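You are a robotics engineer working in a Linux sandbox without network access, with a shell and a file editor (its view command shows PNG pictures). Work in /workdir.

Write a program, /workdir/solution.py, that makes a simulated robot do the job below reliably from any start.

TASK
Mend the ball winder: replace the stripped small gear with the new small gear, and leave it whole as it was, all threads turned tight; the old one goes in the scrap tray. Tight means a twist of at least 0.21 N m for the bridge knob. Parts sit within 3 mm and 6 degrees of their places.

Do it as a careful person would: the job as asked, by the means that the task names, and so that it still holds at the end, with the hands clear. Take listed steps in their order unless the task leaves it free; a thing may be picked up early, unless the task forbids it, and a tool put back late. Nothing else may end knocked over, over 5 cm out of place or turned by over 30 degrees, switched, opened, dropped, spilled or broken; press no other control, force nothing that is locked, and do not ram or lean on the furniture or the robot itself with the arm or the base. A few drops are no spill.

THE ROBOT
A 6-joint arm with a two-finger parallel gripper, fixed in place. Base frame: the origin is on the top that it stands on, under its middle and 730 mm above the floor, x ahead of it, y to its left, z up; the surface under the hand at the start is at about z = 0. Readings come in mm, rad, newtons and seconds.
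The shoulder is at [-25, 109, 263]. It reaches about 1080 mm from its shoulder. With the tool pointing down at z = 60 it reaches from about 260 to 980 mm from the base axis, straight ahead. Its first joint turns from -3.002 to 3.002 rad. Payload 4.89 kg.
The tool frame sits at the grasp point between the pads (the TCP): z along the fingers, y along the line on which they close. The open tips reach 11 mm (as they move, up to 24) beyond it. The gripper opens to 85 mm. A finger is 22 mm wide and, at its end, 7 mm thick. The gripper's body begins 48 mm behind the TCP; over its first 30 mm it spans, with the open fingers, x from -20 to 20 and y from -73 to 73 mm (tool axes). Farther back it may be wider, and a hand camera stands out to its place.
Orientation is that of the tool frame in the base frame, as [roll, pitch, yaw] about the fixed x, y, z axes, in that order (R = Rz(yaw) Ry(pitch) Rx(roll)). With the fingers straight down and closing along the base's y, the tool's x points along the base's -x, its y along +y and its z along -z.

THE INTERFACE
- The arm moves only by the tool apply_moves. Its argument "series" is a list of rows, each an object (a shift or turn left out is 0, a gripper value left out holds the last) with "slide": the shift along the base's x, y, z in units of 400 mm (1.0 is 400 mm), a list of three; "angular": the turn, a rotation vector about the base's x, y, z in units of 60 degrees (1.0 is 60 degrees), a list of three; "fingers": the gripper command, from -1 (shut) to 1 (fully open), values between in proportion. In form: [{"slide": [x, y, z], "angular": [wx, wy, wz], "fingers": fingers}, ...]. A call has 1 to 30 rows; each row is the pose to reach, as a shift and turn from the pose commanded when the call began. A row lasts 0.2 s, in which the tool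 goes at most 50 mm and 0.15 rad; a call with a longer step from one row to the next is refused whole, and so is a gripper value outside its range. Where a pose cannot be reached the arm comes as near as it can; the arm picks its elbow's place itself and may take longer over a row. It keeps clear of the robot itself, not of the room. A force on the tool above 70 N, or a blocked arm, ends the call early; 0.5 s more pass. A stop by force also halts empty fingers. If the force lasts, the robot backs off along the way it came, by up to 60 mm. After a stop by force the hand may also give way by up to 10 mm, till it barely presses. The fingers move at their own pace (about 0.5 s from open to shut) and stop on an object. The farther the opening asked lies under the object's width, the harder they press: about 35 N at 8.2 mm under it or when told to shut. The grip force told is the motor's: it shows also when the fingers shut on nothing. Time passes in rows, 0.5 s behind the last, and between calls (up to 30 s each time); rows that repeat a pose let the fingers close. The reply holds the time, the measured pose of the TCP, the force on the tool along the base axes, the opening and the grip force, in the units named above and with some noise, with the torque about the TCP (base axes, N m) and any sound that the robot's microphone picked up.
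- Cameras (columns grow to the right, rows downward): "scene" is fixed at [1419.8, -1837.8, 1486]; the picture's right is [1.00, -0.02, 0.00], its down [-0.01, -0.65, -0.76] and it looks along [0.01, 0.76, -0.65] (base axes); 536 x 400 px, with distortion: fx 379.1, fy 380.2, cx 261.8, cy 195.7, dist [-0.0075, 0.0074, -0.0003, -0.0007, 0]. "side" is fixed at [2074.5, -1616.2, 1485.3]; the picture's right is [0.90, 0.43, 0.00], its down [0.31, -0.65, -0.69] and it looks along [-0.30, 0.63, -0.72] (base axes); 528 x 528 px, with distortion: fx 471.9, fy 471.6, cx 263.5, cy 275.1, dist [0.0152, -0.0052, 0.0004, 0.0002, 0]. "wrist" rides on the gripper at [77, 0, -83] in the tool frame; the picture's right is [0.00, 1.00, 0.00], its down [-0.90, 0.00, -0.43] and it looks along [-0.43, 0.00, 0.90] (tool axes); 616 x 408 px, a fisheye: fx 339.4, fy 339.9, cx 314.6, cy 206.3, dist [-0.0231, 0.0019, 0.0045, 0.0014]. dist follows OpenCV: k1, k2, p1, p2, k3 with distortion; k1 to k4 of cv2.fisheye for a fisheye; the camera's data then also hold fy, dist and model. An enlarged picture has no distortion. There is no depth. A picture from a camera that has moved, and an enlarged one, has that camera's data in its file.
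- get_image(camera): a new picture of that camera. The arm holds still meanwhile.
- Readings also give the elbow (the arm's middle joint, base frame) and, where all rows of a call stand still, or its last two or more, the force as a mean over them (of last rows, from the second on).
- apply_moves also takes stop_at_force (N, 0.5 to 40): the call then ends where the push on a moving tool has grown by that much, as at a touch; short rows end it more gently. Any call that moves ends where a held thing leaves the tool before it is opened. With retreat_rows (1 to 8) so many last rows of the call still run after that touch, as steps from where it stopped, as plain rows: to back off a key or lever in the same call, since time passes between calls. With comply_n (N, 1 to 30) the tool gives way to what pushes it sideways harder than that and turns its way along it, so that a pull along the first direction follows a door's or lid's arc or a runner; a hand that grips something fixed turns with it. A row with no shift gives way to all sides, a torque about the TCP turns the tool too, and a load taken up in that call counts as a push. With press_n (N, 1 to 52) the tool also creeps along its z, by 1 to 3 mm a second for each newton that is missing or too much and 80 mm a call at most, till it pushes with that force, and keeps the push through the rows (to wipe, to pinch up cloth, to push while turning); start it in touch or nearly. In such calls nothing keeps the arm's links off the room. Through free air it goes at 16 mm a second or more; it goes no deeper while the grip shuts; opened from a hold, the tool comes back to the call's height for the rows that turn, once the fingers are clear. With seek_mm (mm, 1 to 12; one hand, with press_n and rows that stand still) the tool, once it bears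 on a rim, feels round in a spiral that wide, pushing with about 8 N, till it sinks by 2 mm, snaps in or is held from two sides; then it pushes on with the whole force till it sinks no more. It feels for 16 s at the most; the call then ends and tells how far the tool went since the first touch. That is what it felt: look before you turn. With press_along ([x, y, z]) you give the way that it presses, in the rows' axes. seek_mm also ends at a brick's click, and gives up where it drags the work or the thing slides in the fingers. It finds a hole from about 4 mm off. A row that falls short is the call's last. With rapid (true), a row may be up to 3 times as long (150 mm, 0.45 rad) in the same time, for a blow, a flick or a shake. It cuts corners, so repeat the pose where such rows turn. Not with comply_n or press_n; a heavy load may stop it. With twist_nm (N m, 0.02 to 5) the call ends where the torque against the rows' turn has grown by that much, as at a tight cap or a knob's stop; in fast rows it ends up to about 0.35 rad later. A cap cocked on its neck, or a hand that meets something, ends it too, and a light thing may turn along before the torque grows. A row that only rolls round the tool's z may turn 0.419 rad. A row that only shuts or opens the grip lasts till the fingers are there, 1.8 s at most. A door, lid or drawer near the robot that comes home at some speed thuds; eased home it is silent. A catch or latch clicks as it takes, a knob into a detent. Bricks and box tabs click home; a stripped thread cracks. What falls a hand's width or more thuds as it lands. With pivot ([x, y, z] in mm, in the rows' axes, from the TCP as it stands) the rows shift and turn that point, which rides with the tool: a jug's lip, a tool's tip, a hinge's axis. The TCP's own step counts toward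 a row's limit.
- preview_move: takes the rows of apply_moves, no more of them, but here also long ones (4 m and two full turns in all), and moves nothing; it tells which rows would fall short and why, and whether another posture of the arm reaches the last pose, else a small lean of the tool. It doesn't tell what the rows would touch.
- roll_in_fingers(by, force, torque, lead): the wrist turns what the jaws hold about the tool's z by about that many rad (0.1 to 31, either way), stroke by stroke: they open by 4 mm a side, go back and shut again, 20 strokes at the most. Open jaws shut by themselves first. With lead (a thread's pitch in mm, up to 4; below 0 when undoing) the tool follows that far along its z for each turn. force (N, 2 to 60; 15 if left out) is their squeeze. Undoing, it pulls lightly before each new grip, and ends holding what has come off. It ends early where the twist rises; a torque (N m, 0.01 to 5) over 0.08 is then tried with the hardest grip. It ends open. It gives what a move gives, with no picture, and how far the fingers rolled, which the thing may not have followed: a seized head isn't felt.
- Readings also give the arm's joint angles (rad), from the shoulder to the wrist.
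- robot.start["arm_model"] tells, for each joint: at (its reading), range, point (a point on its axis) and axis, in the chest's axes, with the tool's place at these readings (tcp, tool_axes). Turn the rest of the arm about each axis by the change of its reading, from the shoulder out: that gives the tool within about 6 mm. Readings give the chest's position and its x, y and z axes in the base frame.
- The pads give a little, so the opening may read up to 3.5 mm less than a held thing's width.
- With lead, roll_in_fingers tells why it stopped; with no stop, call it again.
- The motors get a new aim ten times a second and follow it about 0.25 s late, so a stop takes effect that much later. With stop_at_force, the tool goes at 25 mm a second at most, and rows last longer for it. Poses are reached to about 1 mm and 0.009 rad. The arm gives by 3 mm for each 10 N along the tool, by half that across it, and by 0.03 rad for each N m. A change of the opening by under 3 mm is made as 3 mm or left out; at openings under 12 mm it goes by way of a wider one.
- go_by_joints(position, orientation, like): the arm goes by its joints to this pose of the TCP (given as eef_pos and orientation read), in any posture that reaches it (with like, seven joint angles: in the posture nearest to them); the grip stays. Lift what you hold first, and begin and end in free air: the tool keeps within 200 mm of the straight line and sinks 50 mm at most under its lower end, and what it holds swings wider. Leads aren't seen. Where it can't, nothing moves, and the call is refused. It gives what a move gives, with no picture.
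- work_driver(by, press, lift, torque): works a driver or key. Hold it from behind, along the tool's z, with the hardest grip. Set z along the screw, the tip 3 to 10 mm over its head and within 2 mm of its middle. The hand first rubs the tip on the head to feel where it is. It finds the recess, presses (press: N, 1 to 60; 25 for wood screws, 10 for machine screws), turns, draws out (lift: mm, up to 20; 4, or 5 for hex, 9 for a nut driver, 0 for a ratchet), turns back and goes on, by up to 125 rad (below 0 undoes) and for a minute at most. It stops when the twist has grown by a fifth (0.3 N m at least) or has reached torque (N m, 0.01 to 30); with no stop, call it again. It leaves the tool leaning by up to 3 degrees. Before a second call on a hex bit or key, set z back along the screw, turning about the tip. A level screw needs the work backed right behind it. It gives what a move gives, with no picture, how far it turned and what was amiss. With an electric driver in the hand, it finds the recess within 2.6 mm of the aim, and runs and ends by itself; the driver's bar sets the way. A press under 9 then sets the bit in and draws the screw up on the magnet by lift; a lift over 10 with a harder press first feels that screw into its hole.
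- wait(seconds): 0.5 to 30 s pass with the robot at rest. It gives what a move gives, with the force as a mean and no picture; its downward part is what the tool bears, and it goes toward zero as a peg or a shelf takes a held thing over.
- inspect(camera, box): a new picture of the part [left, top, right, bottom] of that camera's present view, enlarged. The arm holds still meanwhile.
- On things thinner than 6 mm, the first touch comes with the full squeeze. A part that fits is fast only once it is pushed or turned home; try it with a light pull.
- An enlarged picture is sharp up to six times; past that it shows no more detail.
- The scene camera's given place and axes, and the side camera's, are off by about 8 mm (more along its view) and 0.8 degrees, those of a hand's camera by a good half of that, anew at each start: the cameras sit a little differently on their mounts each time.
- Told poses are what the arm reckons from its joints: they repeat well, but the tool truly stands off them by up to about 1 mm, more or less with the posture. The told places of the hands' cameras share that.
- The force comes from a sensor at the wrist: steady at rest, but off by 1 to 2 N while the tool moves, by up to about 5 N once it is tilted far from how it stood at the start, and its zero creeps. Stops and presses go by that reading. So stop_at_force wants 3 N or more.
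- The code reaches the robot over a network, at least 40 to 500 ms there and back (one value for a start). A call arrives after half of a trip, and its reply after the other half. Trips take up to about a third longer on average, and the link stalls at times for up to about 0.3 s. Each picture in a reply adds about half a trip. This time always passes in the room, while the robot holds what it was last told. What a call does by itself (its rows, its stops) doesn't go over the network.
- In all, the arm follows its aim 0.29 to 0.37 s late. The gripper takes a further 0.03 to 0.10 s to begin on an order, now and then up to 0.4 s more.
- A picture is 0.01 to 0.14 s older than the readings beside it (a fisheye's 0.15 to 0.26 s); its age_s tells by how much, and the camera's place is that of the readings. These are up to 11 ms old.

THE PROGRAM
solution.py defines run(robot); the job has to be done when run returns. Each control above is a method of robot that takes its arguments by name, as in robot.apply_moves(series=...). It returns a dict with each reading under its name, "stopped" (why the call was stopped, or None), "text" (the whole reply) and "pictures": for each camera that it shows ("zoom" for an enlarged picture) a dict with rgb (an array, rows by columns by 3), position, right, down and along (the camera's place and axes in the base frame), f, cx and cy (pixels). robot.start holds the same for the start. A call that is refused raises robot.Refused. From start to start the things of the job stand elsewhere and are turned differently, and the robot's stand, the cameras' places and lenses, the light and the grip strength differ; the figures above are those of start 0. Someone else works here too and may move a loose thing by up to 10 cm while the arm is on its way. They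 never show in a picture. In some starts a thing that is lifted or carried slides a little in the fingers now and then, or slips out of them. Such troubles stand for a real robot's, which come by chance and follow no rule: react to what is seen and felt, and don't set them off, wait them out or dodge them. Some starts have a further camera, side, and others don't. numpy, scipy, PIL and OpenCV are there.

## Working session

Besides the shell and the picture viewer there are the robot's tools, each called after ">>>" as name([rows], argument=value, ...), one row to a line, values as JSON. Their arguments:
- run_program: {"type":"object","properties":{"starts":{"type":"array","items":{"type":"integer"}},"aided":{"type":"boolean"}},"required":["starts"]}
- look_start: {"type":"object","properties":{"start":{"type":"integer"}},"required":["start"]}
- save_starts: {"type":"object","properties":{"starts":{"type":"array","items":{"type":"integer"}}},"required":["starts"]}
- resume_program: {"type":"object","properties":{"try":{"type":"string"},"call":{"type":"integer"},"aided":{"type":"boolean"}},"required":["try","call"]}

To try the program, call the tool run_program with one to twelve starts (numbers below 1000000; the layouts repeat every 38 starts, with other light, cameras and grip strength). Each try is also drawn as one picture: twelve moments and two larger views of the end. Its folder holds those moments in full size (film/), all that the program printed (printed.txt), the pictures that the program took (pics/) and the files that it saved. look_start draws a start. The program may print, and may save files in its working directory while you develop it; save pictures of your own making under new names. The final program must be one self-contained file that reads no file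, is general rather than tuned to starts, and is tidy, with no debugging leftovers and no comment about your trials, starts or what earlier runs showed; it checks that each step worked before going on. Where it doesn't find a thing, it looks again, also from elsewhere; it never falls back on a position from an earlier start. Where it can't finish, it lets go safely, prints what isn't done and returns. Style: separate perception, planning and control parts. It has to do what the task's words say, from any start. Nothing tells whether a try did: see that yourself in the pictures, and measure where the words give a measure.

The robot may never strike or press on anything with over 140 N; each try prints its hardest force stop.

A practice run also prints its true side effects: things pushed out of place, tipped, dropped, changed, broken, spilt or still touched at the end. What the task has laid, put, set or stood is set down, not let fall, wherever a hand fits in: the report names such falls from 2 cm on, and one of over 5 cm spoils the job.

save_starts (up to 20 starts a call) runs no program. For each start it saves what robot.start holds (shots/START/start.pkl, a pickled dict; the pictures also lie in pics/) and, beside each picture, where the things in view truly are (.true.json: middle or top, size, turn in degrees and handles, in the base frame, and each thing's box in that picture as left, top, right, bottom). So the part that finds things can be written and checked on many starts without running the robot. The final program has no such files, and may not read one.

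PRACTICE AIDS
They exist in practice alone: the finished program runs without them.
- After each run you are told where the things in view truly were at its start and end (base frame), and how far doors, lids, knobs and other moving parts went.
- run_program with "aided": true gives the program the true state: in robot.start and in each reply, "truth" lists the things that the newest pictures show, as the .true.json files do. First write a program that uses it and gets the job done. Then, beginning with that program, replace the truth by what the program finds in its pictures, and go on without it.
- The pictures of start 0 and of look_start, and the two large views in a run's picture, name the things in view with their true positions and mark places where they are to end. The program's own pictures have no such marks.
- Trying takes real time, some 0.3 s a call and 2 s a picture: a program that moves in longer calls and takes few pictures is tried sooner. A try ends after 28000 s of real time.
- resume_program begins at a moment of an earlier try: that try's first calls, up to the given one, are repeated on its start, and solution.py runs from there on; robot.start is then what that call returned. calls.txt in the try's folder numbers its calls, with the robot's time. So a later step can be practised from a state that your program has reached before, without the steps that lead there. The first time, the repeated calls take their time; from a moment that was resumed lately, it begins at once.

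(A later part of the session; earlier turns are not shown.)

```bash
cd /workdir && rm -rf runs/027*/pics; for r in 027_start0 027_start3; do echo == $r; grep -v '    \. ' runs/$r/log.txt | grep -E 'TROUBLE|SEARCH|FIND|EXAMINE|cpu|calibrate|RECOVER|winder 0' | cut -c1-220; done; grep -v '    \. ' runs/027_start0/log.txt | sed 's/  */ /g' | cut -c1-170 | head -80
```

```text
== 027_start0
[2 2s]   winder 0.89 at [262.3 471.5  92.5] err [-2.7 -3.5 -0.5] yaw 89.6/90.0 lean 0.0/0
[14 26s]   calibrate 6 0.85 [ 0.6  2.   0.5 -0.   0.4 -0.3] at [265.4 474.6  92.9] err [ 0.4 -0.4 -0.1] yaw 89.9/90.0 lean 0.0/0
[14 26s]   SEARCH v_0014 2 scrap tray [0.86, 0.76, 0.04] at [369.5 770.9  12.9] err [-0.5  0.9 -0.1] yaw 0.1/90.0 lean 0.0/None
[14 26s] EXAMINE scrap tray at [369.5 770.9  12.9] err [-0.5  0.9 -0.1] yaw 0.1/90.0 lean 0.0/None
[26 44s]   SEARCH v_0026 8 scrap tray [0.97, 0.97] at [371.6 769.5  13. ] err [ 1.6 -0.5  0. ] yaw 90.0/90.0 lean 0.0/None
[26 44s]   SEARCH v_0026 2 new gear [0.7, 0.65, 0.63, 0.46, 0.39] at [453.3 252.5  26.6] err [ 0.3 -1.5 -0.4] yaw 5.5/-142.0 lean 0.0/0
[26 44s] EXAMINE new gear at [453.3 252.5  26.6] err [ 0.3 -1.5 -0.4] yaw 5.5/-142.0 lean 0.0/0
[38 64s]   SEARCH v_0038 8 new gear [0.87, 0.87, 0.18, 0.15, 0.17] at [453.7 253.6  27.4] err [ 0.7 -0.4  0.4] yaw 5.5/-142.0 lean 0.0/0
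[40 82s]   sight v_0040 winder 0.85 moved [-0.1 -0.   0.1] at [265.3 474.6  93. ] err [ 0.3 -0.4 -0. ] yaw 89.9/90.0 lean 0.0/0
[44 87s]   SEARCH v_0044 2 end cap [0.86, 0.85, 0.85, 0.85, 0.59] at [265.7 429.9 175.3] err [ 0.7 -0.1  1.3] yaw 89.9/90.0 lean 0.0/0
[60 112s]   sight v_0060 winder 0.86 moved [0.4 0.1 0.3] at [265.8 474.7  93.2] err [ 0.8 -0.3  0.2] yaw 89.9/90.0 lean 0.0/0
[79 141s]   sight v_0079 winder 0.86 moved [ 0.  -0.3 -0.3] at [265.8 474.4  93. ] err [ 0.8 -0.6 -0. ] yaw 89.9/90.0 lean 0.0/0
[98 170s]   sight v_0098 winder 0.88 moved [ 0.   0.4 -0.1] at [265.9 474.7  92.8] err [ 0.9 -0.3 -0.2] yaw 89.9/90.0 lean 0.0/0
[98 170s]   SEARCH v_0098 1 crank [0.78, 0.77, 0.75, 0.73, 0.69] at [288.1 524.6  95.2] err [ 0.1 -0.4  0.2] yaw 89.9/90.0 lean 2.0/0
[102 176s]   SEARCH v_0102 2 crank [0.84, 0.84, 0.83, 0.72, 0.49] at [288.5 524.7  94.2] err [ 0.5 -0.3 -0.8] yaw 89.8/90.0 lean 3.0/0
[116 199s]   SEARCH v_0116 1 crank [0.84, 0.78, 0.54, 0.49, 0.46] at [224.5 800.   34.1] err [-0.5  0.   1.1] yaw 89.7/90.0 lean 0.2/3
[118 203s]   sight v_0118 winder 0.88 moved [-0.2 -0.1  0. ] at [265.6 474.6  92.9] err [ 0.6 -0.4 -0.1] yaw 89.9/90.0 lean 0.0/0
[118 203s]   SEARCH v_0118 1 right bridge knob [0.85, 0.85, 0.85, 0.85, 0.84] at [265.5 609.3  76.5] err [ 0.5 -0.7  1.5] yaw 89.9/90.0 lean 0.0/0
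[122 209s]   SEARCH v_0122 2 right bridge knob [0.84, 0.84, 0.84, 0.83, 0.84] at [265.7 609.8  76. ] err [ 0.7 -0.2  1. ] yaw 89.9/90.0 lean 0.0/0
[188 341s]   sight v_0188 winder 0.89 moved [-0.3 -0.6  0.5] at [265.2 474.   93.3] err [ 0.2 -1.   0.3] yaw 90.0/90.0 lean 0.0/0
[257 473s]   sight v_0257 winder 0.87 moved [-1.1 -0.5  0.2] at [264.4 473.5  93.5] err [ 0.4 -0.5  0.5] yaw 89.6/90.0 lean 0.0/0
[276 503s]   sight v_0276 winder 0.86 moved [ 0.5 -0.1 -0.6] at [264.9 473.4  92.9] err [ 0.9 -0.6 -0.1] yaw 89.6/90.0 lean 0.0/0
[276 503s]   SEARCH v_0276 1 stripped gear [0.73, 0.73, 0.72, 0.52, 0.42] at [264.3 428.4  52.6] err [ 0.3 -0.6  0.6] yaw 89.7/90.0 lean 0.0/0
[280 510s]   SEARCH v_0280 2 stripped gear [0.79, 0.79, 0.79, 0.41, 0.32] at [264.8 428.5  52.5] err [ 0.8 -0.5  0.5] yaw 89.5/90.0 lean 0.0/0
[295 540s]   SEARCH v_0295 1 stripped gear [0.63, 0.42, 0.37, 0.3, 0.3] at [369.3 770.5  26.6] err [-1.7  0.5 -4.4] yaw 0.5/50.0 lean 0.0/0
[302 551s]   SEARCH v_0302 2 new gear [0.82, 0.43, 0.38, 0.34, 0.24] at [454.1 253.4  27.6] err [ 1.1 -0.6  0.6] yaw 21.9/-142.0 lean 0.0/0
[310 564s]   sight v_0310 winder 0.94 moved [-0.1 -0.4  0.1] at [264.9 473.1  93. ] err [ 0.9 -0.9 -0. ] yaw 89.6/90.0 lean 0.0/0
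[313 566s]   sight v_0313 winder 0.95 moved [-0.1  0.1  0.1] at [264.8 473.1  93.1] err [ 0.8 -0.9  0.1] yaw 89.5/90.0 lean 0.0/0
[323 589s]   sight v_0323 winder 0.87 moved [-0.  0. -0.] at [264.8 473.2  93.1] err [ 0.8 -0.8  0.1] yaw 89.5/90.0 lean 0.0/0
[323 589s]   SEARCH v_0323 1 new gear [0.83, 0.81, 0.63, 0.48, 0.51] at [264.5 427.9  53.1] err [ 0.5 -0.1  1.1] yaw 89.5/-139.0 lean 0.0/0
[337 609s]   sight v_0337 winder 0.95 moved [-0.5 -0.  -0.2] at [264.3 473.1  92.8] err [ 0.3 -0.9 -0.2] yaw 89.6/90.0 lean 0.0/0
[341 615s]   sight v_0341 winder 0.85 moved [-0.   0.  -0.2] at [264.3 473.1  92.6] err [ 0.3 -0.9 -0.4] yaw 89.5/90.0 lean 0.0/0
[348 630s]   sight v_0348 winder 0.86 moved [ 0.2 -0.2  0.1] at [264.4 472.9  92.7] err [ 0.4 -1.1 -0.3] yaw 89.6/90.0 lean 0.0/0
[354 639s]   SEARCH v_0354 2 left bridge knob [0.88, 0.88, 0.88, 0.75, 0.75] at [392.3 152.2  18.4] err [ 0.3 -0.8  0.4] yaw -3.9/19.0 lean 0.0/0
[363 654s]   sight v_0363 winder 0.82 moved [0.4 0.3 0.2] at [264.8 473.2  92.9] err [ 0.8 -0.8 -0.1] yaw 89.6/90.0 lean 0.0/0
[427 814s]   sight v_0427 winder 0.88 moved [-0.7 -0.5  0. ] at [264.5 472.7  93. ] err [ 1.5 -0.3 -0. ] yaw 89.1/89.0 lean 0.0/0
[433 824s]   SEARCH v_0433 2 right bridge knob [0.85, 0.84, 0.84, 0.85, 0.72] at [272.6 860.4  19.3] err [ 0.6 -0.6  1.3] yaw -158.7/33.0 lean 0.4/0
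[441 836s]   sight v_0441 winder 0.90 moved [-0.5  0.1  0.5] at [264.  472.8  93.5] err [ 1.  -0.2  0.5] yaw 89.1/89.0 lean 0.0/0
[503 987s]   sight v_0503 winder 0.92 moved [-0.   0.1 -0.4] at [263.9 472.9  93.1] err [ 0.9 -0.1  0.1] yaw 89.2/89.0 lean 0.0/0
[505 991s]   SEARCH v_0505 1 crank [0.84, 0.76, 0.51, 0.49, 0.51] at [225.7 799.9  33.5] err [-0.3 -0.1  0.5] yaw 89.8/90.0 lean 0.3/3
[509 998s]   SEARCH v_0509 2 crank [0.82, 0.7, 0.57, 0.63, 0.61] at [225.  800.2  34.6] err [-1.   0.2  1.6] yaw 89.9/90.0 lean 1.6/3
[517 1009s]   sight v_0517 winder 0.89 moved [-0.1 -0.3  0.3] at [263.9 472.6  93.4] err [ 0.9 -0.4  0.4] yaw 89.2/89.0 lean 0.0/0
[525 1024s]   sight v_0525 winder 0.88 moved [-0.1 -0.1 -0.1] at [263.8 472.5  93.2] err [ 0.8 -0.5  0.2] yaw 89.2/89.0 lean 0.0/0
[525 1024s]   SEARCH v_0525 1 crank [0.81, 0.81, 0.78, 0.66, 0.66] at [286.7 522.2  96.4] err [-0.3 -0.8  1.4] yaw 89.0/89.0 lean 0.0/0
[539 1042s]   sight v_0539 winder 0.87 moved [ 0.9 -0.4 -0. ] at [264.7 472.1  93.2] err [ 1.7 -0.9  0.2] yaw 89.2/89.0 lean 0.0/0
[549 1065s]   sight v_0549 winder 0.87 moved [-0.4  0.4 -0.2] at [264.2 472.6  93. ] err [ 1.2 -0.4  0. ] yaw 89.2/89.0 lean 0.0/0
[563 1081s]   sight v_0563 winder 0.83 moved [-0.6  0.1  0.2] at [263.6 472.6  93.2] err [ 0.6 -0.4  0.2] yaw 89.3/89.0 lean 0.0/0
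[572 1102s]   sight v_0572 winder 0.87 moved [0.1 0.1 0.3] at [263.6 472.7  93.5] err [ 0.6 -0.3  0.5] yaw 89.3/89.0 lean 0.0/0
[578 1110s]   SEARCH v_0578 2 end cap [0.67, 0.67, 0.66, 0.65, 0.68] at [381.3 223.6  17.8] err [ 0.3 -0.4  0.8] yaw -124.2/75.0 lean 2.7/0
[586 1120s]   sight v_0586 winder 0.86 moved [ 0.3 -0.3 -0.2] at [263.9 472.4  93.4] err [ 0.9 -0.6  0.4] yaw 89.3/89.0 lean 0.0/0
[594 1135s]   sight v_0594 winder 0.86 moved [-0.1 -0.   0. ] at [263.8 472.4  93.4] err [ 0.8 -0.6  0.4] yaw 89.3/89.0 lean 0.0/0
[596 1138s] cpu 83.892506394
== 027_start3
[2 3s]   winder 0.87 at [264.6 470.8  92.5] err [-0.4 -4.2 -0.5] yaw 90.0/90.0 lean 0.0/0
[14 29s]   calibrate 6 0.88 [ 3.2  0.  -7.2 -0.1  0.   0.1] at [265.4 474.2  93.3] err [ 0.4 -0.8  0.3] yaw 89.9/90.0 lean 0.0/0
[14 29s]   SEARCH v_0014 2 scrap tray [0.85, 0.79, 0.02] at [369.6 771.   12.8] err [-0.4  1.  -0.2] yaw 90.1/90.0 lean 0.0/None
[14 29s] EXAMINE scrap tray at [369.6 771.   12.8] err [-0.4  1.  -0.2] yaw 90.1/90.0 lean 0.0/None
[26 48s]   SEARCH v_0026 8 scrap tray [0.86, 0.8] at [371.6 769.7  13.3] err [ 1.6 -0.3  0.3] yaw -0.1/90.0 lean 0.0/None
[26 48s]   SEARCH v_0026 2 new gear [0.64, 0.66, 0.4, 0.47, 0.37] at [301.2 222.1  29. ] err [ 0.2 -0.9  2. ] yaw 18.3/84.0 lean 3.7/0
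[26 48s] EXAMINE new gear at [301.2 222.1  29. ] err [ 0.2 -0.9  2. ] yaw 18.3/84.0 lean 3.7/0
[38 70s]   SEARCH v_0038 8 new gear [0.88, 0.87, 0.15, 0.15, 0.13] at [301.3 222.8  27. ] err [ 0.3 -0.2 -0. ] yaw -13.9/84.0 lean 0.0/0
[40 90s]   sight v_0040 winder 0.85 moved [-0.2 -0.2  0.1] at [265.2 474.   93.4] err [ 0.2 -1.   0.4] yaw 89.9/90.0 lean 0.0/0
[44 95s]   SEARCH v_0044 2 end cap [0.86, 0.86, 0.86, 0.8, 0.86] at [265.5 429.8 175.4] err [ 0.5 -0.2  1.4] yaw 89.9/90.0 lean 0.0/0
[60 122s]   sight v_0060 winder 0.87 moved [ 0.1  0.3 -0.2] at [265.3 474.3  93.3] err [ 0.3 -0.7  0.3] yaw 89.9/90.0 lean 0.0/0
[79 154s]   sight v_0079 winder 0.86 moved [ 0.7  0.2 -0.1] at [265.9 474.6  93.2] err [ 0.9 -0.4  0.2] yaw 89.9/90.0 lean 0.0/0
[98 185s]   sight v_0098 winder 0.88 moved [-0.4 -0.1  0.5] at [265.6 474.5  93.7] err [ 0.6 -0.5  0.7] yaw 89.9/90.0 lean 0.0/0
[98 185s]   SEARCH v_0098 1 crank [0.82, 0.82, 0.8, 0.65, 0.6] at [288.5 524.5  96.3] err [ 0.5 -0.5  1.3] yaw 89.7/90.0 lean 0.0/0
[102 192s]   SEARCH v_0102 2 crank [0.87, 0.86, 0.68, 0.62, 0.55] at [288.3 524.6  95.7] err [ 0.3 -0.4  0.7] yaw 89.7/90.0 lean 0.0/0
[116 217s]   SEARCH v_0116 1 crank [0.82, 0.78, 0.76, 0.5, 0.44] at [235.9 860.   35.6] err [-0.1  0.   2.6] yaw 89.9/90.0 lean 0.8/3
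[118 221s]   sight v_0118 winder 0.89 moved [-0.3  0.4 -0.3] at [265.3 474.9  93.4] err [ 0.3 -0.1  0.4] yaw 89.9/90.0 lean 0.0/0
[188 362s]   sight v_0188 winder 0.87 moved [-0.3 -0.8  0.5] at [264.9 474.1  93.9] err [-0.1 -0.9  0.9] yaw 89.9/90.0 lean 0.0/0
[192 368s]   SEARCH v_0192 2 left bridge knob [0.85, 0.85, 0.85, 0.85, 0.85] at [264.9 361.9  76.5] err [-0.1 -0.1  1.5] yaw 89.9/90.0 lean 0.0/0
[257 508s]   sight v_0257 winder 0.86 moved [-0.2 -0.1 -0.1] at [265.  474.1  93.8] err [-0.  -0.9  0.8] yaw 89.7/90.0 lean 0.0/0
[276 541s]   sight v_0276 winder 0.86 moved [ 0.7 -0.1 -0.5] at [265.6 473.9  93.3] err [ 0.6 -1.1  0.3] yaw 89.8/90.0 lean 0.0/0
[276 541s]   SEARCH v_0276 1 stripped gear [0.72, 0.7, 0.7, 0.52, 0.5] at [265.5 429.   53.7] err [ 1.5 -1.   1.7] yaw 89.8/90.0 lean 0.0/0
[280 548s]   SEARCH v_0280 2 stripped gear [0.77, 0.76, 0.76, 0.5, 0.29] at [265.5 429.3  53. ] err [ 1.5 -0.7  1. ] yaw 89.7/90.0 lean 0.0/0
[289 568s]   SEARCH v_0289 1 scrap tray [0.76, 0.76] at [370.6 769.6  13. ] err [ 0.6 -0.4 -0. ] yaw -0.1/90.0 lean 0.0/None
[295 580s]   SEARCH v_0295 1 stripped gear [0.75, 0.71, 0.36, 0.34, 0.36] at [370.5 769.8  31.7] err [ 1.5 -0.2  0.7] yaw 99.0/50.0 lean 0.3/0
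[298 586s]   SEARCH v_0298 1 new gear [0.88, 0.82, 0.38, 0.36, 0.35] at [302.4 222.4  29. ] err [ 1.4 -0.6  2. ] yaw -128.6/84.0 lean 0.0/0
[302 594s]   SEARCH v_0302 2 new gear [0.81, 0.82, 0.33, 0.33, 0.31] at [302.2 222.7  28.2] err [ 1.2 -0.3  1.2] yaw 51.3/84.0 lean 0.0/0
[310 608s]   sight v_0310 winder 0.91 moved [-0.1 -0.2  0.1] at [265.5 473.7  93.4] err [ 0.5 -1.3  0.4] yaw 89.7/90.0 lean 0.0/0
[320 632s]   sight v_0320 winder 0.90 moved [ 0.1  0.4 -0. ] at [265.5 474.1  93.4] err [ 0.5 -0.9  0.4] yaw 89.8/90.0 lean 0.0/0
[334 651s]   sight v_0334 winder 0.93 moved [-0.5 -0.1 -0.1] at [265.1 474.   93.2] err [ 0.1 -1.   0.2] yaw 89.7/90.0 lean 0.0/0
[338 658s]   sight v_0338 winder 0.88 moved [-0.2  0.  -0.2] at [264.9 474.   93. ] err [-0.1 -1.  -0. ] yaw 89.7/90.0 lean 0.0/0
[345 673s]   sight v_0345 winder 0.87 moved [-0.1 -0.3  0.3] at [264.9 473.6  93.3] err [-0.1 -1.4  0.3] yaw 89.6/90.0 lean 0.0/0
[351 683s]   SEARCH v_0351 2 left bridge knob [0.88, 0.87, 0.88, 0.72, 0.72] at [416.1  92.   19.3] err [ 0.1 -0.   1.3] yaw 57.1/13.0 lean 0.2/0
[360 699s]   sight v_0360 winder 0.81 moved [ 0.2 -0.6  0.6] at [265.  473.1  93.8] err [ 0.  -1.9  0.8] yaw 89.7/90.0 lean 0.0/0
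[422 862s]   sight v_0422 winder 0.80 moved [-1.4 -0.1  0. ] at [264.1 472.9  93.8] err [ 0.1 -1.1  0.8] yaw 89.1/89.0 lean 0.0/0
[422 862s]   SEARCH v_0422 1 left bridge knob [0.81, 0.8, 0.79, 0.78, 0.77] at [261.8 361.2  74.6] err [-0.2  0.2 -0.4] yaw 24.5/102.0 lean 3.7/0
[428 872s]   SEARCH v_0428 2 right bridge knob [0.86, 0.87, 0.86, 0.86, 0.75] at [391.6 152.2  19.4] err [-0.4  0.2  1.4] yaw 25.5/19.0 lean 0.3/0
[436 885s]   sight v_0436 winder 0.90 moved [-0.1  0.1  0.4] at [264.  473.   94.2] err [-0.  -1.   1.2] yaw 89.0/89.0 lean 0.0/0
[501 1053s]   sight v_0501 winder 0.88 moved [ 0.1  0.3 -0.6] at [264.2 473.3  93.6] err [ 0.2 -0.7  0.6] yaw 89.0/89.0 lean 0.0/0
[503 1058s]   SEARCH v_0503 1 crank [0.74, 0.71, 0.49, 0.49, 0.45] at [236.8 859.9  33.9] err [-0.2 -1.1  0.9] yaw 90.4/90.0 lean 0.3/3
[507 1064s]   SEARCH v_0507 2 crank [0.69, 0.65, 0.53, 0.52, 0.45] at [237.3 860.5  34.3] err [ 0.3 -0.5  1.3] yaw 89.8/90.0 lean 0.8/3
[515 1077s]   sight v_0515 winder 0.88 moved [ 0.1  0.4 -0.3] at [264.2 473.7  93.3] err [ 0.2 -0.3  0.3] yaw 89.0/89.0 lean 0.0/0
[523 1094s]   sight v_0523 winder 0.86 moved [ 0.1 -0.1  0.1] at [264.3 473.7  93.4] err [ 0.3 -0.3  0.4] yaw 89.1/89.0 lean 0.0/0
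[523 1094s]   SEARCH v_0523 1 crank [0.81, 0.8, 0.8, 0.74, 0.72] at [287.5 523.1  96.8] err [ 0.5 -0.9  1.8] yaw 88.9/89.0 lean 0.0/0
[537 1113s]   sight v_0537 winder 0.88 moved [ 0.3 -0.3 -0.2] at [264.6 473.3  93.2] err [ 0.6 -0.7  0.2] yaw 89.0/89.0 lean 0.0/0
[546 1135s]   sight v_0546 winder 0.87 moved [0.4 0.3 0.1] at [264.9 473.7  93.3] err [ 0.9 -0.3  0.3] yaw 89.1/89.0 lean 0.0/0
[560 1154s]   sight v_0560 winder 0.80 moved [-0.6 -0.4 -0. ] at [264.4 473.3  93.3] err [ 0.4 -0.7  0.3] yaw 89.1/89.0 lean 0.0/0
[569 1176s]   sight v_0569 winder 0.86 moved [-0.2 -0.2 -0.1] at [264.2 473.1  93.2] err [ 0.2 -0.9  0.2] yaw 89.1/89.0 lean 0.0/0
[575 1184s]   SEARCH v_0575 2 end cap [0.77, 0.73, 0.77, 0.73, 0.74] at [225.2 692.7  17.8] err [ 1.2 -0.3  0.8] yaw 18.0/91.0 lean 0.0/0
[583 1195s]   sight v_0583 winder 0.87 moved [-0.1  0.4  0.2] at [264.1 473.5  93.4] err [ 0.1 -0.5  0.4] yaw 89.0/89.0 lean 0.0/0
[591 1212s]   sight v_0591 winder 0.85 moved [-0.1 -0.2  0.1] at [264.  473.2  93.4] err [ 0.  -0.8  0.4] yaw 89.1/89.0 lean 0.0/0
[593 1215s] cpu 87.45733201
[2 2s] winder 0.89 at [262.3 471.5 92.5] err [-2.7 -3.5 -0.5] yaw 89.6/90.0 lean 0.0/0
[14 26s] calibrate 6 0.85 [ 0.6 2. 0.5 -0. 0.4 -0.3] at [265.4 474.6 92.9] err [ 0.4 -0.4 -0.1] yaw 89.9/90.0 lean 0.0/0
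[14 26s] SEARCH v_0014 2 scrap tray [0.86, 0.76, 0.04] at [369.5 770.9 12.9] err [-0.5 0.9 -0.1] yaw 0.1/90.0 lean 0.0/None
[14 26s] EXAMINE scrap tray at [369.5 770.9 12.9] err [-0.5 0.9 -0.1] yaw 0.1/90.0 lean 0.0/None
[26 44s] SEARCH v_0026 8 scrap tray [0.97, 0.97] at [371.6 769.5 13. ] err [ 1.6 -0.5 0. ] yaw 90.0/90.0 lean 0.0/None
[26 44s] SEARCH v_0026 2 new gear [0.7, 0.65, 0.63, 0.46, 0.39] at [453.3 252.5 26.6] err [ 0.3 -1.5 -0.4] yaw 5.5/-142.0 lean 0.0/0
[26 44s] EXAMINE new gear at [453.3 252.5 26.6] err [ 0.3 -1.5 -0.4] yaw 5.5/-142.0 lean 0.0/0
[38 64s] SEARCH v_0038 8 new gear [0.87, 0.87, 0.18, 0.15, 0.17] at [453.7 253.6 27.4] err [ 0.7 -0.4 0.4] yaw 5.5/-142.0 lean 0.0/0
[38 64s] TAKE end cap 
[38 64s] grasp end cap [265.3 429.6 192.4] [-0.1 0. ] w 22 rest lean 0 usual
[40 82s] sight v_0040 winder 0.85 moved [-0.1 -0. 0.1] at [265.3 474.6 93. ] err [ 0.3 -0.4 -0. ] yaw 89.9/90.0 lean 0.0/0
[40 82s] onpost v_0040 end cap 1.00 [ 0.1 -0.1 -0.2 0. 0. -0. ] at [265.4 429.6 174.3] err [ 0.4 -0.4 0.3] yaw 89.9/90.0 lean 0.0/0
[44 87s] sight v_0044 end cap 0.78 moved [0.6 0.3 0.5] at [266. 429.9 174.8] err [ 1. -0.1 0.8] yaw 89.9/90.0 lean 0.0/0
[44 87s] SEARCH v_0044 2 end cap [0.86, 0.85, 0.85, 0.85, 0.59] at [265.7 429.9 175.3] err [ 0.7 -0.1 1.3] yaw 89.9/90.0 lean 0.0/0
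[50 97s] inhand v_0050 end cap 0.94 slid [ 0.3 0.5 -0.7 -0. -0.2 -0. ] at [265.7 430.1 200.6] err [0.7 0.1 0.6] yaw 90.1/75.0 lean 0.2/0
[50 97s] PARK end cap
[50 97s] spot end cap [380. 224. 9.] lean 0 hand [-0.1 0. ]
[53 101s] inhand v_0053 end cap 0.98 slid [ 0.1 0.2 -0.3 -0. -0.2 0. ] at [379.4 224.5 35.9] err [ 0.4 -0.5 0.9] yaw 89.6/74.0 lean 0.2/0
[58 109s] sight v_0058 end cap 0.88 moved [ 0.4 -0.5 -0. ] at [380.3 223.5 17. ] err [ 0.3 -0.5 -0. ] yaw 89.9/75.0 lean 0.0/0
[58 109s] TAKE winding cone 
[58 109s] grasp winding cone [265.3 429.6 155.5] [-0.1 0. ] w 35 rest lean 0 usual
[60 112s] sight v_0060 winder 0.86 moved [0.4 0.1 0.3] at [265.8 474.7 93.2] err [ 0.8 -0.3 0.2] yaw 89.9/90.0 lean 0.0/0
[60 112s] onpost v_0060 winding cone 0.86 [-0. -0. 0.2 0. 0. 0. ] at [265.7 429.6 122.9] err [ 0.7 -0.4 0.9] yaw 89.9/90.0 lean 0.0/0
[64 117s] sight v_0064 winding cone 0.97 moved [-0. 0.3 -0.3] at [265.7 429.9 122.7] err [ 0.7 -0.1 0.7] yaw 89.9/90.0 lean 0.0/0
[69 126s] inhand v_0069 winding cone 0.90 slid [-0.2 -0.1 -0.5 0.1 -0.3 -0. ] at [265.7 429.2 233.8] err [0.7 0.2 0.8] yaw 89.8/90.0 lean 0.3/0
[69 126s] PARK winding cone
[69 126s] spot winding cone [248.2 704. 9.1] lean 0 hand [-0.1 0. ]
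[72 131s] inhand v_0072 winding cone 0.90 slid [ 0.5 0.1 0.2 -0. 0. -0. ] at [248.2 704.3 68.9] err [1.2 0.3 0.9] yaw 89.8/90.0 lean 0.3/0
[77 138s] sight v_0077 winding cone 1.00 moved [-0.4 -0.1 0.2] at [247.8 703.8 51.2] err [ 0.8 -0.2 0.2] yaw 89.9/90.0 lean 0.0/0
[77 138s] TAKE platter 
[77 138s] grasp platter [274.4 429.7 92.5] [-0.1 55. ] w 58 rest lean 0 usual
[79 141s] sight v_0079 winder 0.86 moved [ 0. -0.3 -0.3] at [265.8 474.4 93. ] err [ 0.8 -0.6 -0. ] yaw 89.9/90.0 lean 0.0/0
[79 141s] onpost v_0079 platter 0.93 [-0.1 -0. 0. 0. 0. 0. ] at [265.7 429.3 75.5] err [ 0.7 -0.7 0.5] yaw 89.9/90.0 lean 0.0/0
[83 146s] sight v_0083 platter 0.94 moved [ 0. 0.3 -0.1] at [265.8 429.6 75.4] err [ 0.8 -0.4 0.4] yaw 89.9/90.0 lean 0.0/0
[88 155s] inhand v_0088 platter 0.97 slid [-0.3 -0.5 -0. 0. -0.1 -0. ] at [265.6 428.8 196.2] err [ 0.6 -0.2 0.2] yaw 90.1/90.0 lean 0.1/0
[88 155s] PARK platter
[88 155s] spot platter [260. 236. 9.1] lean 0 hand [-0.1 55. ]
[91 159s] inhand v_0091 platter 0.97 slid [ 0.4 0.3 0.1 -0. 0. 0. ] at [260.2 236.5 32. ] err [ 1.2 -0.5 0. ] yaw 89.9/90.0 lean 0.2/0
[96 166s] sight v_0096 platter 0.95 moved [-0.8 -0.5 -0. ] at [259.2 235.5 14. ] err [ 0.2 -0.5 -0. ] yaw 89.9/90.0 lean 0.0/0
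[96 166s] TAKE crank 
[96 166s] grasp crank [265.8 524.4 96.5] [-0.1 0. ] w 22 rest lean 0 usual
[98 170s] sight v_0098 winder 0.88 moved [ 0. 0.4 -0.1] at [265.9 474.7 92.8] err [ 0.9 -0.3 -0.2] yaw 89.9/90.0 lean 0.0/0
[98 170s] onpost v_0098 crank 0.75 [-0.1 -0.1 0.4 0. 0. -0. ] at [288.6 524.6 95.3] err [ 0.6 -0.4 0.3] yaw 89.8/90.0 lean 0.0/0
[98 170s] SEARCH v_0098 1 crank [0.78, 0.77, 0.75, 0.73, 0.69] at [288.1 524.6 95.2] err [ 0.1 -0.4 0.2] yaw 89.9/90.0 lean 2.0/0
[102 176s] sight v_0102 crank 0.83 moved [-0.3 0.2 0. ] at [287.9 524.8 95.7] err [-0.1 -0.2 0.7] yaw 89.8/90.0 lean 1.0/0
[102 176s] SEARCH v_0102 2 crank [0.84, 0.84, 0.83, 0.72, 0.49] at [288.5 524.7 94.2] err [ 0.5 -0.3 -0.8] yaw 89.8/90.0 lean 3.0/0
[108 186s] inhand v_0108 crank 0.81 slid [-0.3 0.2 -0. -0.1 0.1 -0. ] at [287.6 524.8 120.3] err [-0.4 -0.2 1.3] yaw 89.8/90.0 lean 1.5/0
[108 186s] PARK crank
[108 186s] spot crank [201.4 800.1 9. ] lean 0 hand [-0.2 1. ]
[111 191s] inhand v_0111 crank 0.81 slid [-0.3 0.1 0.1 -0.1 0.1 0.2] at [223.3 799.8 51.4] err [ 0.3 -0.2 0.4] yaw 90.1/90.0 lean 0.1/1
[116 199s] sight v_0116 crank 0.82 moved [ 0.7 -0.2 0.2] at [224.5 799.9 33.8] err [-0.5 -0.1 0.8] yaw 90.0/90.0 lean 0.2/3
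[116 199s] SEARCH v_0116 1 crank [0.84, 0.78, 0.54, 0.49, 0.46] at [224.5 800. 34.1] err [-0.5 0. 1.1] yaw 89.7/90.0 lean 0.2/3
[116 199s] TAKE right bridge knob 
[116 199s] grasp right bridge knob [266.2 609.7 96.3] [24.9 0. ] w 26.5 rest lean 0 usual
[118 203s] sight v_0118 winder 0.88 moved [-0.2 -0.1 0. ] at [265.6 474.6 92.9] err [ 0.6 -0.4 -0.1] yaw 89.9/90.0 lean 0.0/0
[118 203s] onpost v_0118 right bridge knob 0.85 [-0.1 0. 0.2 0. 0. 0. ] at [265.9 609.5 75.6] err [ 0.9 -0.5 0.6] yaw 89.9/90.0 lean 0.0/0
[118 203s] SEARCH v_0118 1 right bridge knob [0.85, 0.85, 0.85, 0.85, 0.84] at [265.5 609.3 76.5] err [ 0.5 -0.7 1.5] yaw 89.9/90.0 lean 0.0/0
[122 209s] sight v_0122 right bridge knob 0.84 moved [-0.1 0.4 0.2] at [265.8 609.9 75.8] err [ 0.8 -0.1 0.8] yaw 89.9/90.0 lean 0.0/0
[122 209s] SEARCH v_0122 2 right bridge knob [0.84, 0.84, 0.84, 0.83, 0.84] at [265.7 609.8 76. ] err [ 0.7 -0.2 1. ] yaw 89.9/90.0 lean 0.0/0
[123 214s] UNSCREW right bridge knob
[177 322s] inhand v_0177 right bridge knob 0.85 slid [-0.6 0.5 0.5 -0.1 0.5 0. ] at [265.5 610.1 101.5] err [0.5 0.1 1.5] yaw -139.9/148.0 lean 0.2/0
[177 322s] PARK right bridge knob
[177 322s] spot right bridge knob [272. 860. 9.] lean 0 hand [39.9 0. ]
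[180 328s] inhand v_0180 right bridge knob 0.87 slid [ 0.7 0. 0.9 -0.1 0.1 0. ] at [271.5 859.7 35.7] err [ 0.5 -0.3 0.7] yaw 104.8/33.0 lean 0.5/0
[185 335s] sight v_0185 right bridge knob 0.89 moved [0.7 0.4 0.1] at [272.7 860.4 18.1] err [ 0.7 -0.6 0.1] yaw 104.9/33.0 lean 0.0/0
[185 335s] TAKE left bridge knob 
[185 335s] grasp left bridge knob [265.4 361.6 96.4] [24.9 0. ] w 26.5 rest lean 0 usual
[188 341s] sight v_0188 winder 0.89 moved [-0.3 -0.6 0.5] at [265.2 474. 93.3] err [ 0.2 -1. 0.3] yaw 90.0/90.0 lean 0.0/0
[188 341s] onpost v_0188 left bridge knob 0.93 [0.1 0. 0.2 0. 0. 0. ] at [265.2 361.1 76.1] err [ 0.2 -0.9 1.1] yaw 90.0/90.0 lean 0.0/0
[192 345s] sight v_0192 left bridge knob 0.86 moved [ 0.1 0.5 -0.3] at [265.2 361.6 75.8] err [ 0.2 -0.4 0.8] yaw 90.0/90.0 lean 0.0/0
[193 347s] UNSCREW left bridge knob
[247 456s] inhand v_0247 left bridge knob 0.85 slid [ 1.6 0.2 1.6 -0. 0.2 0. ] at [265.7 360.3 102.2] err [0.7 0.3 1.2] yaw -140.1/149.0 lean 0.5/0
[247 456s] PARK left bridge knob
[247 456s] spot left bridge knob [392. 152. 9.] lean 0 hand [25. 0.]
[250 462s] inhand v_0250 left bridge knob 0.89 slid [ 1.1 0.2 0.3 0.1 0. -0. ] at [391.5 152.1 36.3] err [ 0.5 -0.9 0.3] yaw 89.9/19.0 lean 0.1/0
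[255 469s] sight v_0255 left bridge knob 0.92 moved [ 0.1 -0.1 0.1] at [392. 151.9 18.1] err [ 0. -1.1 0.1] yaw 90.0/19.0 lean 0.0/0
[255 469s] TAKE gear bridge 
[255 469s] grasp gear bridge [265.2 504. 79.8] [-90. 0.] w 44 rest lean 0 usual
[257 473s] sight v_0257 winder 0.87 moved [-1.1 -0.5 0.2] at [264.4 473.5 93.5] err [ 0.4 -0.5 0.5] yaw 89.6/90.0 lean 0.0/0
[257 473s] onpost v_0257 gear bridge 0.91 [ 0.3 0.1 0.5 0. 0. -0. ] at [264.5 484.8 62.5] err [ 0.5 -0.2 1.5] yaw 89.6/90.0 lean 0.0/0
```

View /workdir/runs/027_start0/film.png

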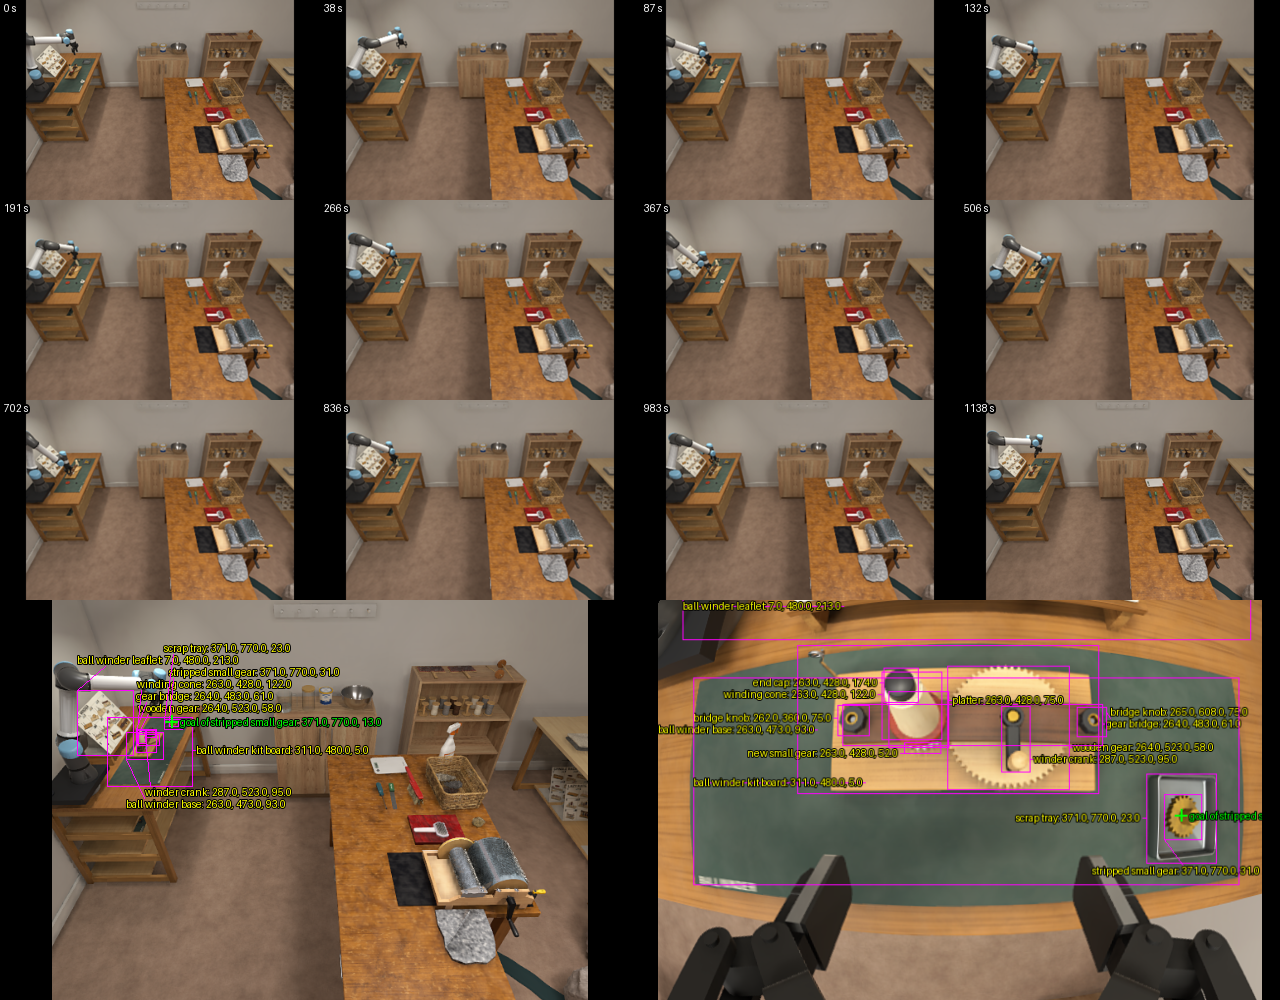

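```bash
cd /workdir && grep -il "left the tool" runs/*/log.txt runs/*/printed.txt 2>/dev/null; grep -h -B3 -A3 "left the tool" runs/*/log.txt | sed 's/  */ /g' | cut -c1-230 | head -70; cat dev/layouts.py
```

```text
runs/022_start0/log.txt
runs/022_start2/log.txt
runs/024_start0/log.txt
runs/024_start1/log.txt
runs/009_start0/printed.txt
[49 85s] . apply 23 {'stop_at_force': 12} p [266.2 429.8 263.8] f [-0.1 0.2 -0.8] tz 0.0 w 31.9 35.2 
[49 85s] PARK winding cone
[49 85s] spot winding cone [260. 692. 9. 0. 0. 89.9]
[50 88s] . apply 14 p [273.3 539.6 226.1] f [-0.1 0.5 0.6] tz 0.01 w 0.0 28.4 thud stopped in row 6: the held thing left the tool; the commanded pose is now the measured one 
[50 88s] TROUBLE it slipped from the fingers <- park/travel/follow/run/call
[50 88s] RECOVER winding cone winding cone
[51 90s] . apply 3 p [273.2 539.6 226. ] f [0.2 0.5 0.1] tz 0.0 w 48.8 0.0 
--
[81 155s] . apply 6 {'stop_at_force': 12} p [215.2 575.2 106.8] f [-0.6 -0.1 -0.2] tz 0.02 w 22.1 45.7 pop stopped in row 3: the force on the tool changed by as much as was asked; the commanded pos 
[81 155s] TROUBLE it does not come off <- run/run/mend/move/take
[81 155s] RECOVER crank crank
[82 157s] . apply 5 {'stop_at_force': 12} p [214.9 575. 118.8] f [-0.5 0.6 -0.5] tz -0.02 w 0.0 37.4 stopped in row 5: the held thing left the tool; the commanded pose is now the measured one 
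[82 157s] TROUBLE it slipped from the fingers <- move/recover/creep/run/call
[82 157s] RECOVER crank crank
[83 159s] . apply 3 p [215. 575. 118.8] f [-0.3 0.6 -0.6] tz -0.02 w 36.0 0.0 
--
[88 132s] . apply 3 {'stop_at_force': 12} p [265.1 524.3 122.7] f [-0.3 0.5 -0.6] tz -0.02 w 18.4 34.6 
[88 132s] PARK crank
[88 132s] spot crank [213.7 800. 9. 0. 0. 90. ]
[89 135s] . apply 14 p [225.2 764.1 117.9] f [ 0. 0.9 -0.1] tz 0.0 w 0.0 27.7 stopped in row 10: the held thing left the tool; the commanded pose is now the measured on 
[89 135s] TROUBLE it slipped from the fingers <- park/travel/follow/run/call
[89 135s] RECOVER crank crank
[90 137s] . apply 3 p [225.1 764. 117.9] f [0.4 0.7 0.1] tz -0.01 w 35.9 0.0 
--
[267 522s] . apply 4 {'stop_at_force': 12} p [277.4 429.8 228.2] f [ 0.6 -0.3 -2.1] tz 0.0 w 22.1 44.5 
[269 522s] inhand v_0269 stripped gear 0.76 slid [ 0.4 0.5 -0.2 -0.1 -0.1 -0.1] at [264.8 430.3 209.3] err [-0.2 0.3 0.3] yaw 89.9/90.0 lean 0.3/0
[269 522s] SCRAP stripped gear
[270 524s] . apply 14 p [306.8 516.8 207.9] f [ 0.3 -0.8 -1.6] tz -0.08 w 0.0 32.7 thud stopped in row 5: the held thing left the tool; the commanded pose is now the measured one 
[270 524s] TROUBLE it slipped from the fingers <- scrap/travel/follow/run/call
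[270 524s] RECOVER stripped gear stripped gear
[271 526s] . apply 3 p [306.5 516.6 207.4] f [ 0.1 -0.8 -1.6] tz -0.08 w 36.0 0.0 
import json
def layout(n):
    T={}
    for f in glob.glob(f'/workdir/shots/{n}/pics/*.true.json'):
        d=json.load(open(f))
        for t in (d if isinstance(d,list) else d.get('things',d)): T.setdefault(t['name'],t)
    st=pickle.load(open(f'/workdir/shots/{n}/start.pkl','rb')); sc=Scene(); pl=Planner(st,sc)
    pl.lo=[p is not None for p in pl.lookouts()]; pl.first=pl.route(tool_pose(st),next(p for p in pl.lookouts() if p is not None),hand(85).skin)
    c=T['winding cone']['centre']; W=shift(c[0],c[1],9)@turn('z',90); sc.put(WINDER,W); sc.fixtures=[(BACKDROP,W)]
    for p in (*COVERING,OLD_GEAR): sc.put(p,sc.home(p))
    paint(sc.mat,cells(apply(W,[(x,y,0) for x in (-388,488) for y in (-208,118)])),1)
    g=T['new small gear']['centre']; sc.put(NEW_GEAR,shift(g[0],g[1],9)@turn('z',90))
    t=T.get('scrap tray') or T.get('winder scrap') or dict(top=[c[0]+105,c[1]+340],yaw=90); q=t.get('centre') or t['top']; sc.put(TRAY,shift(q[0],q[1],9)@turn('z',t['yaw']))
    return sc,pl
def load_of(h): return np.vstack([hand(round(h.width)).skin,h.points])
def az(pl,tool): return np.degrees(pl.arm.polar(tool)[3:5]).round().astype(int).tolist()
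```

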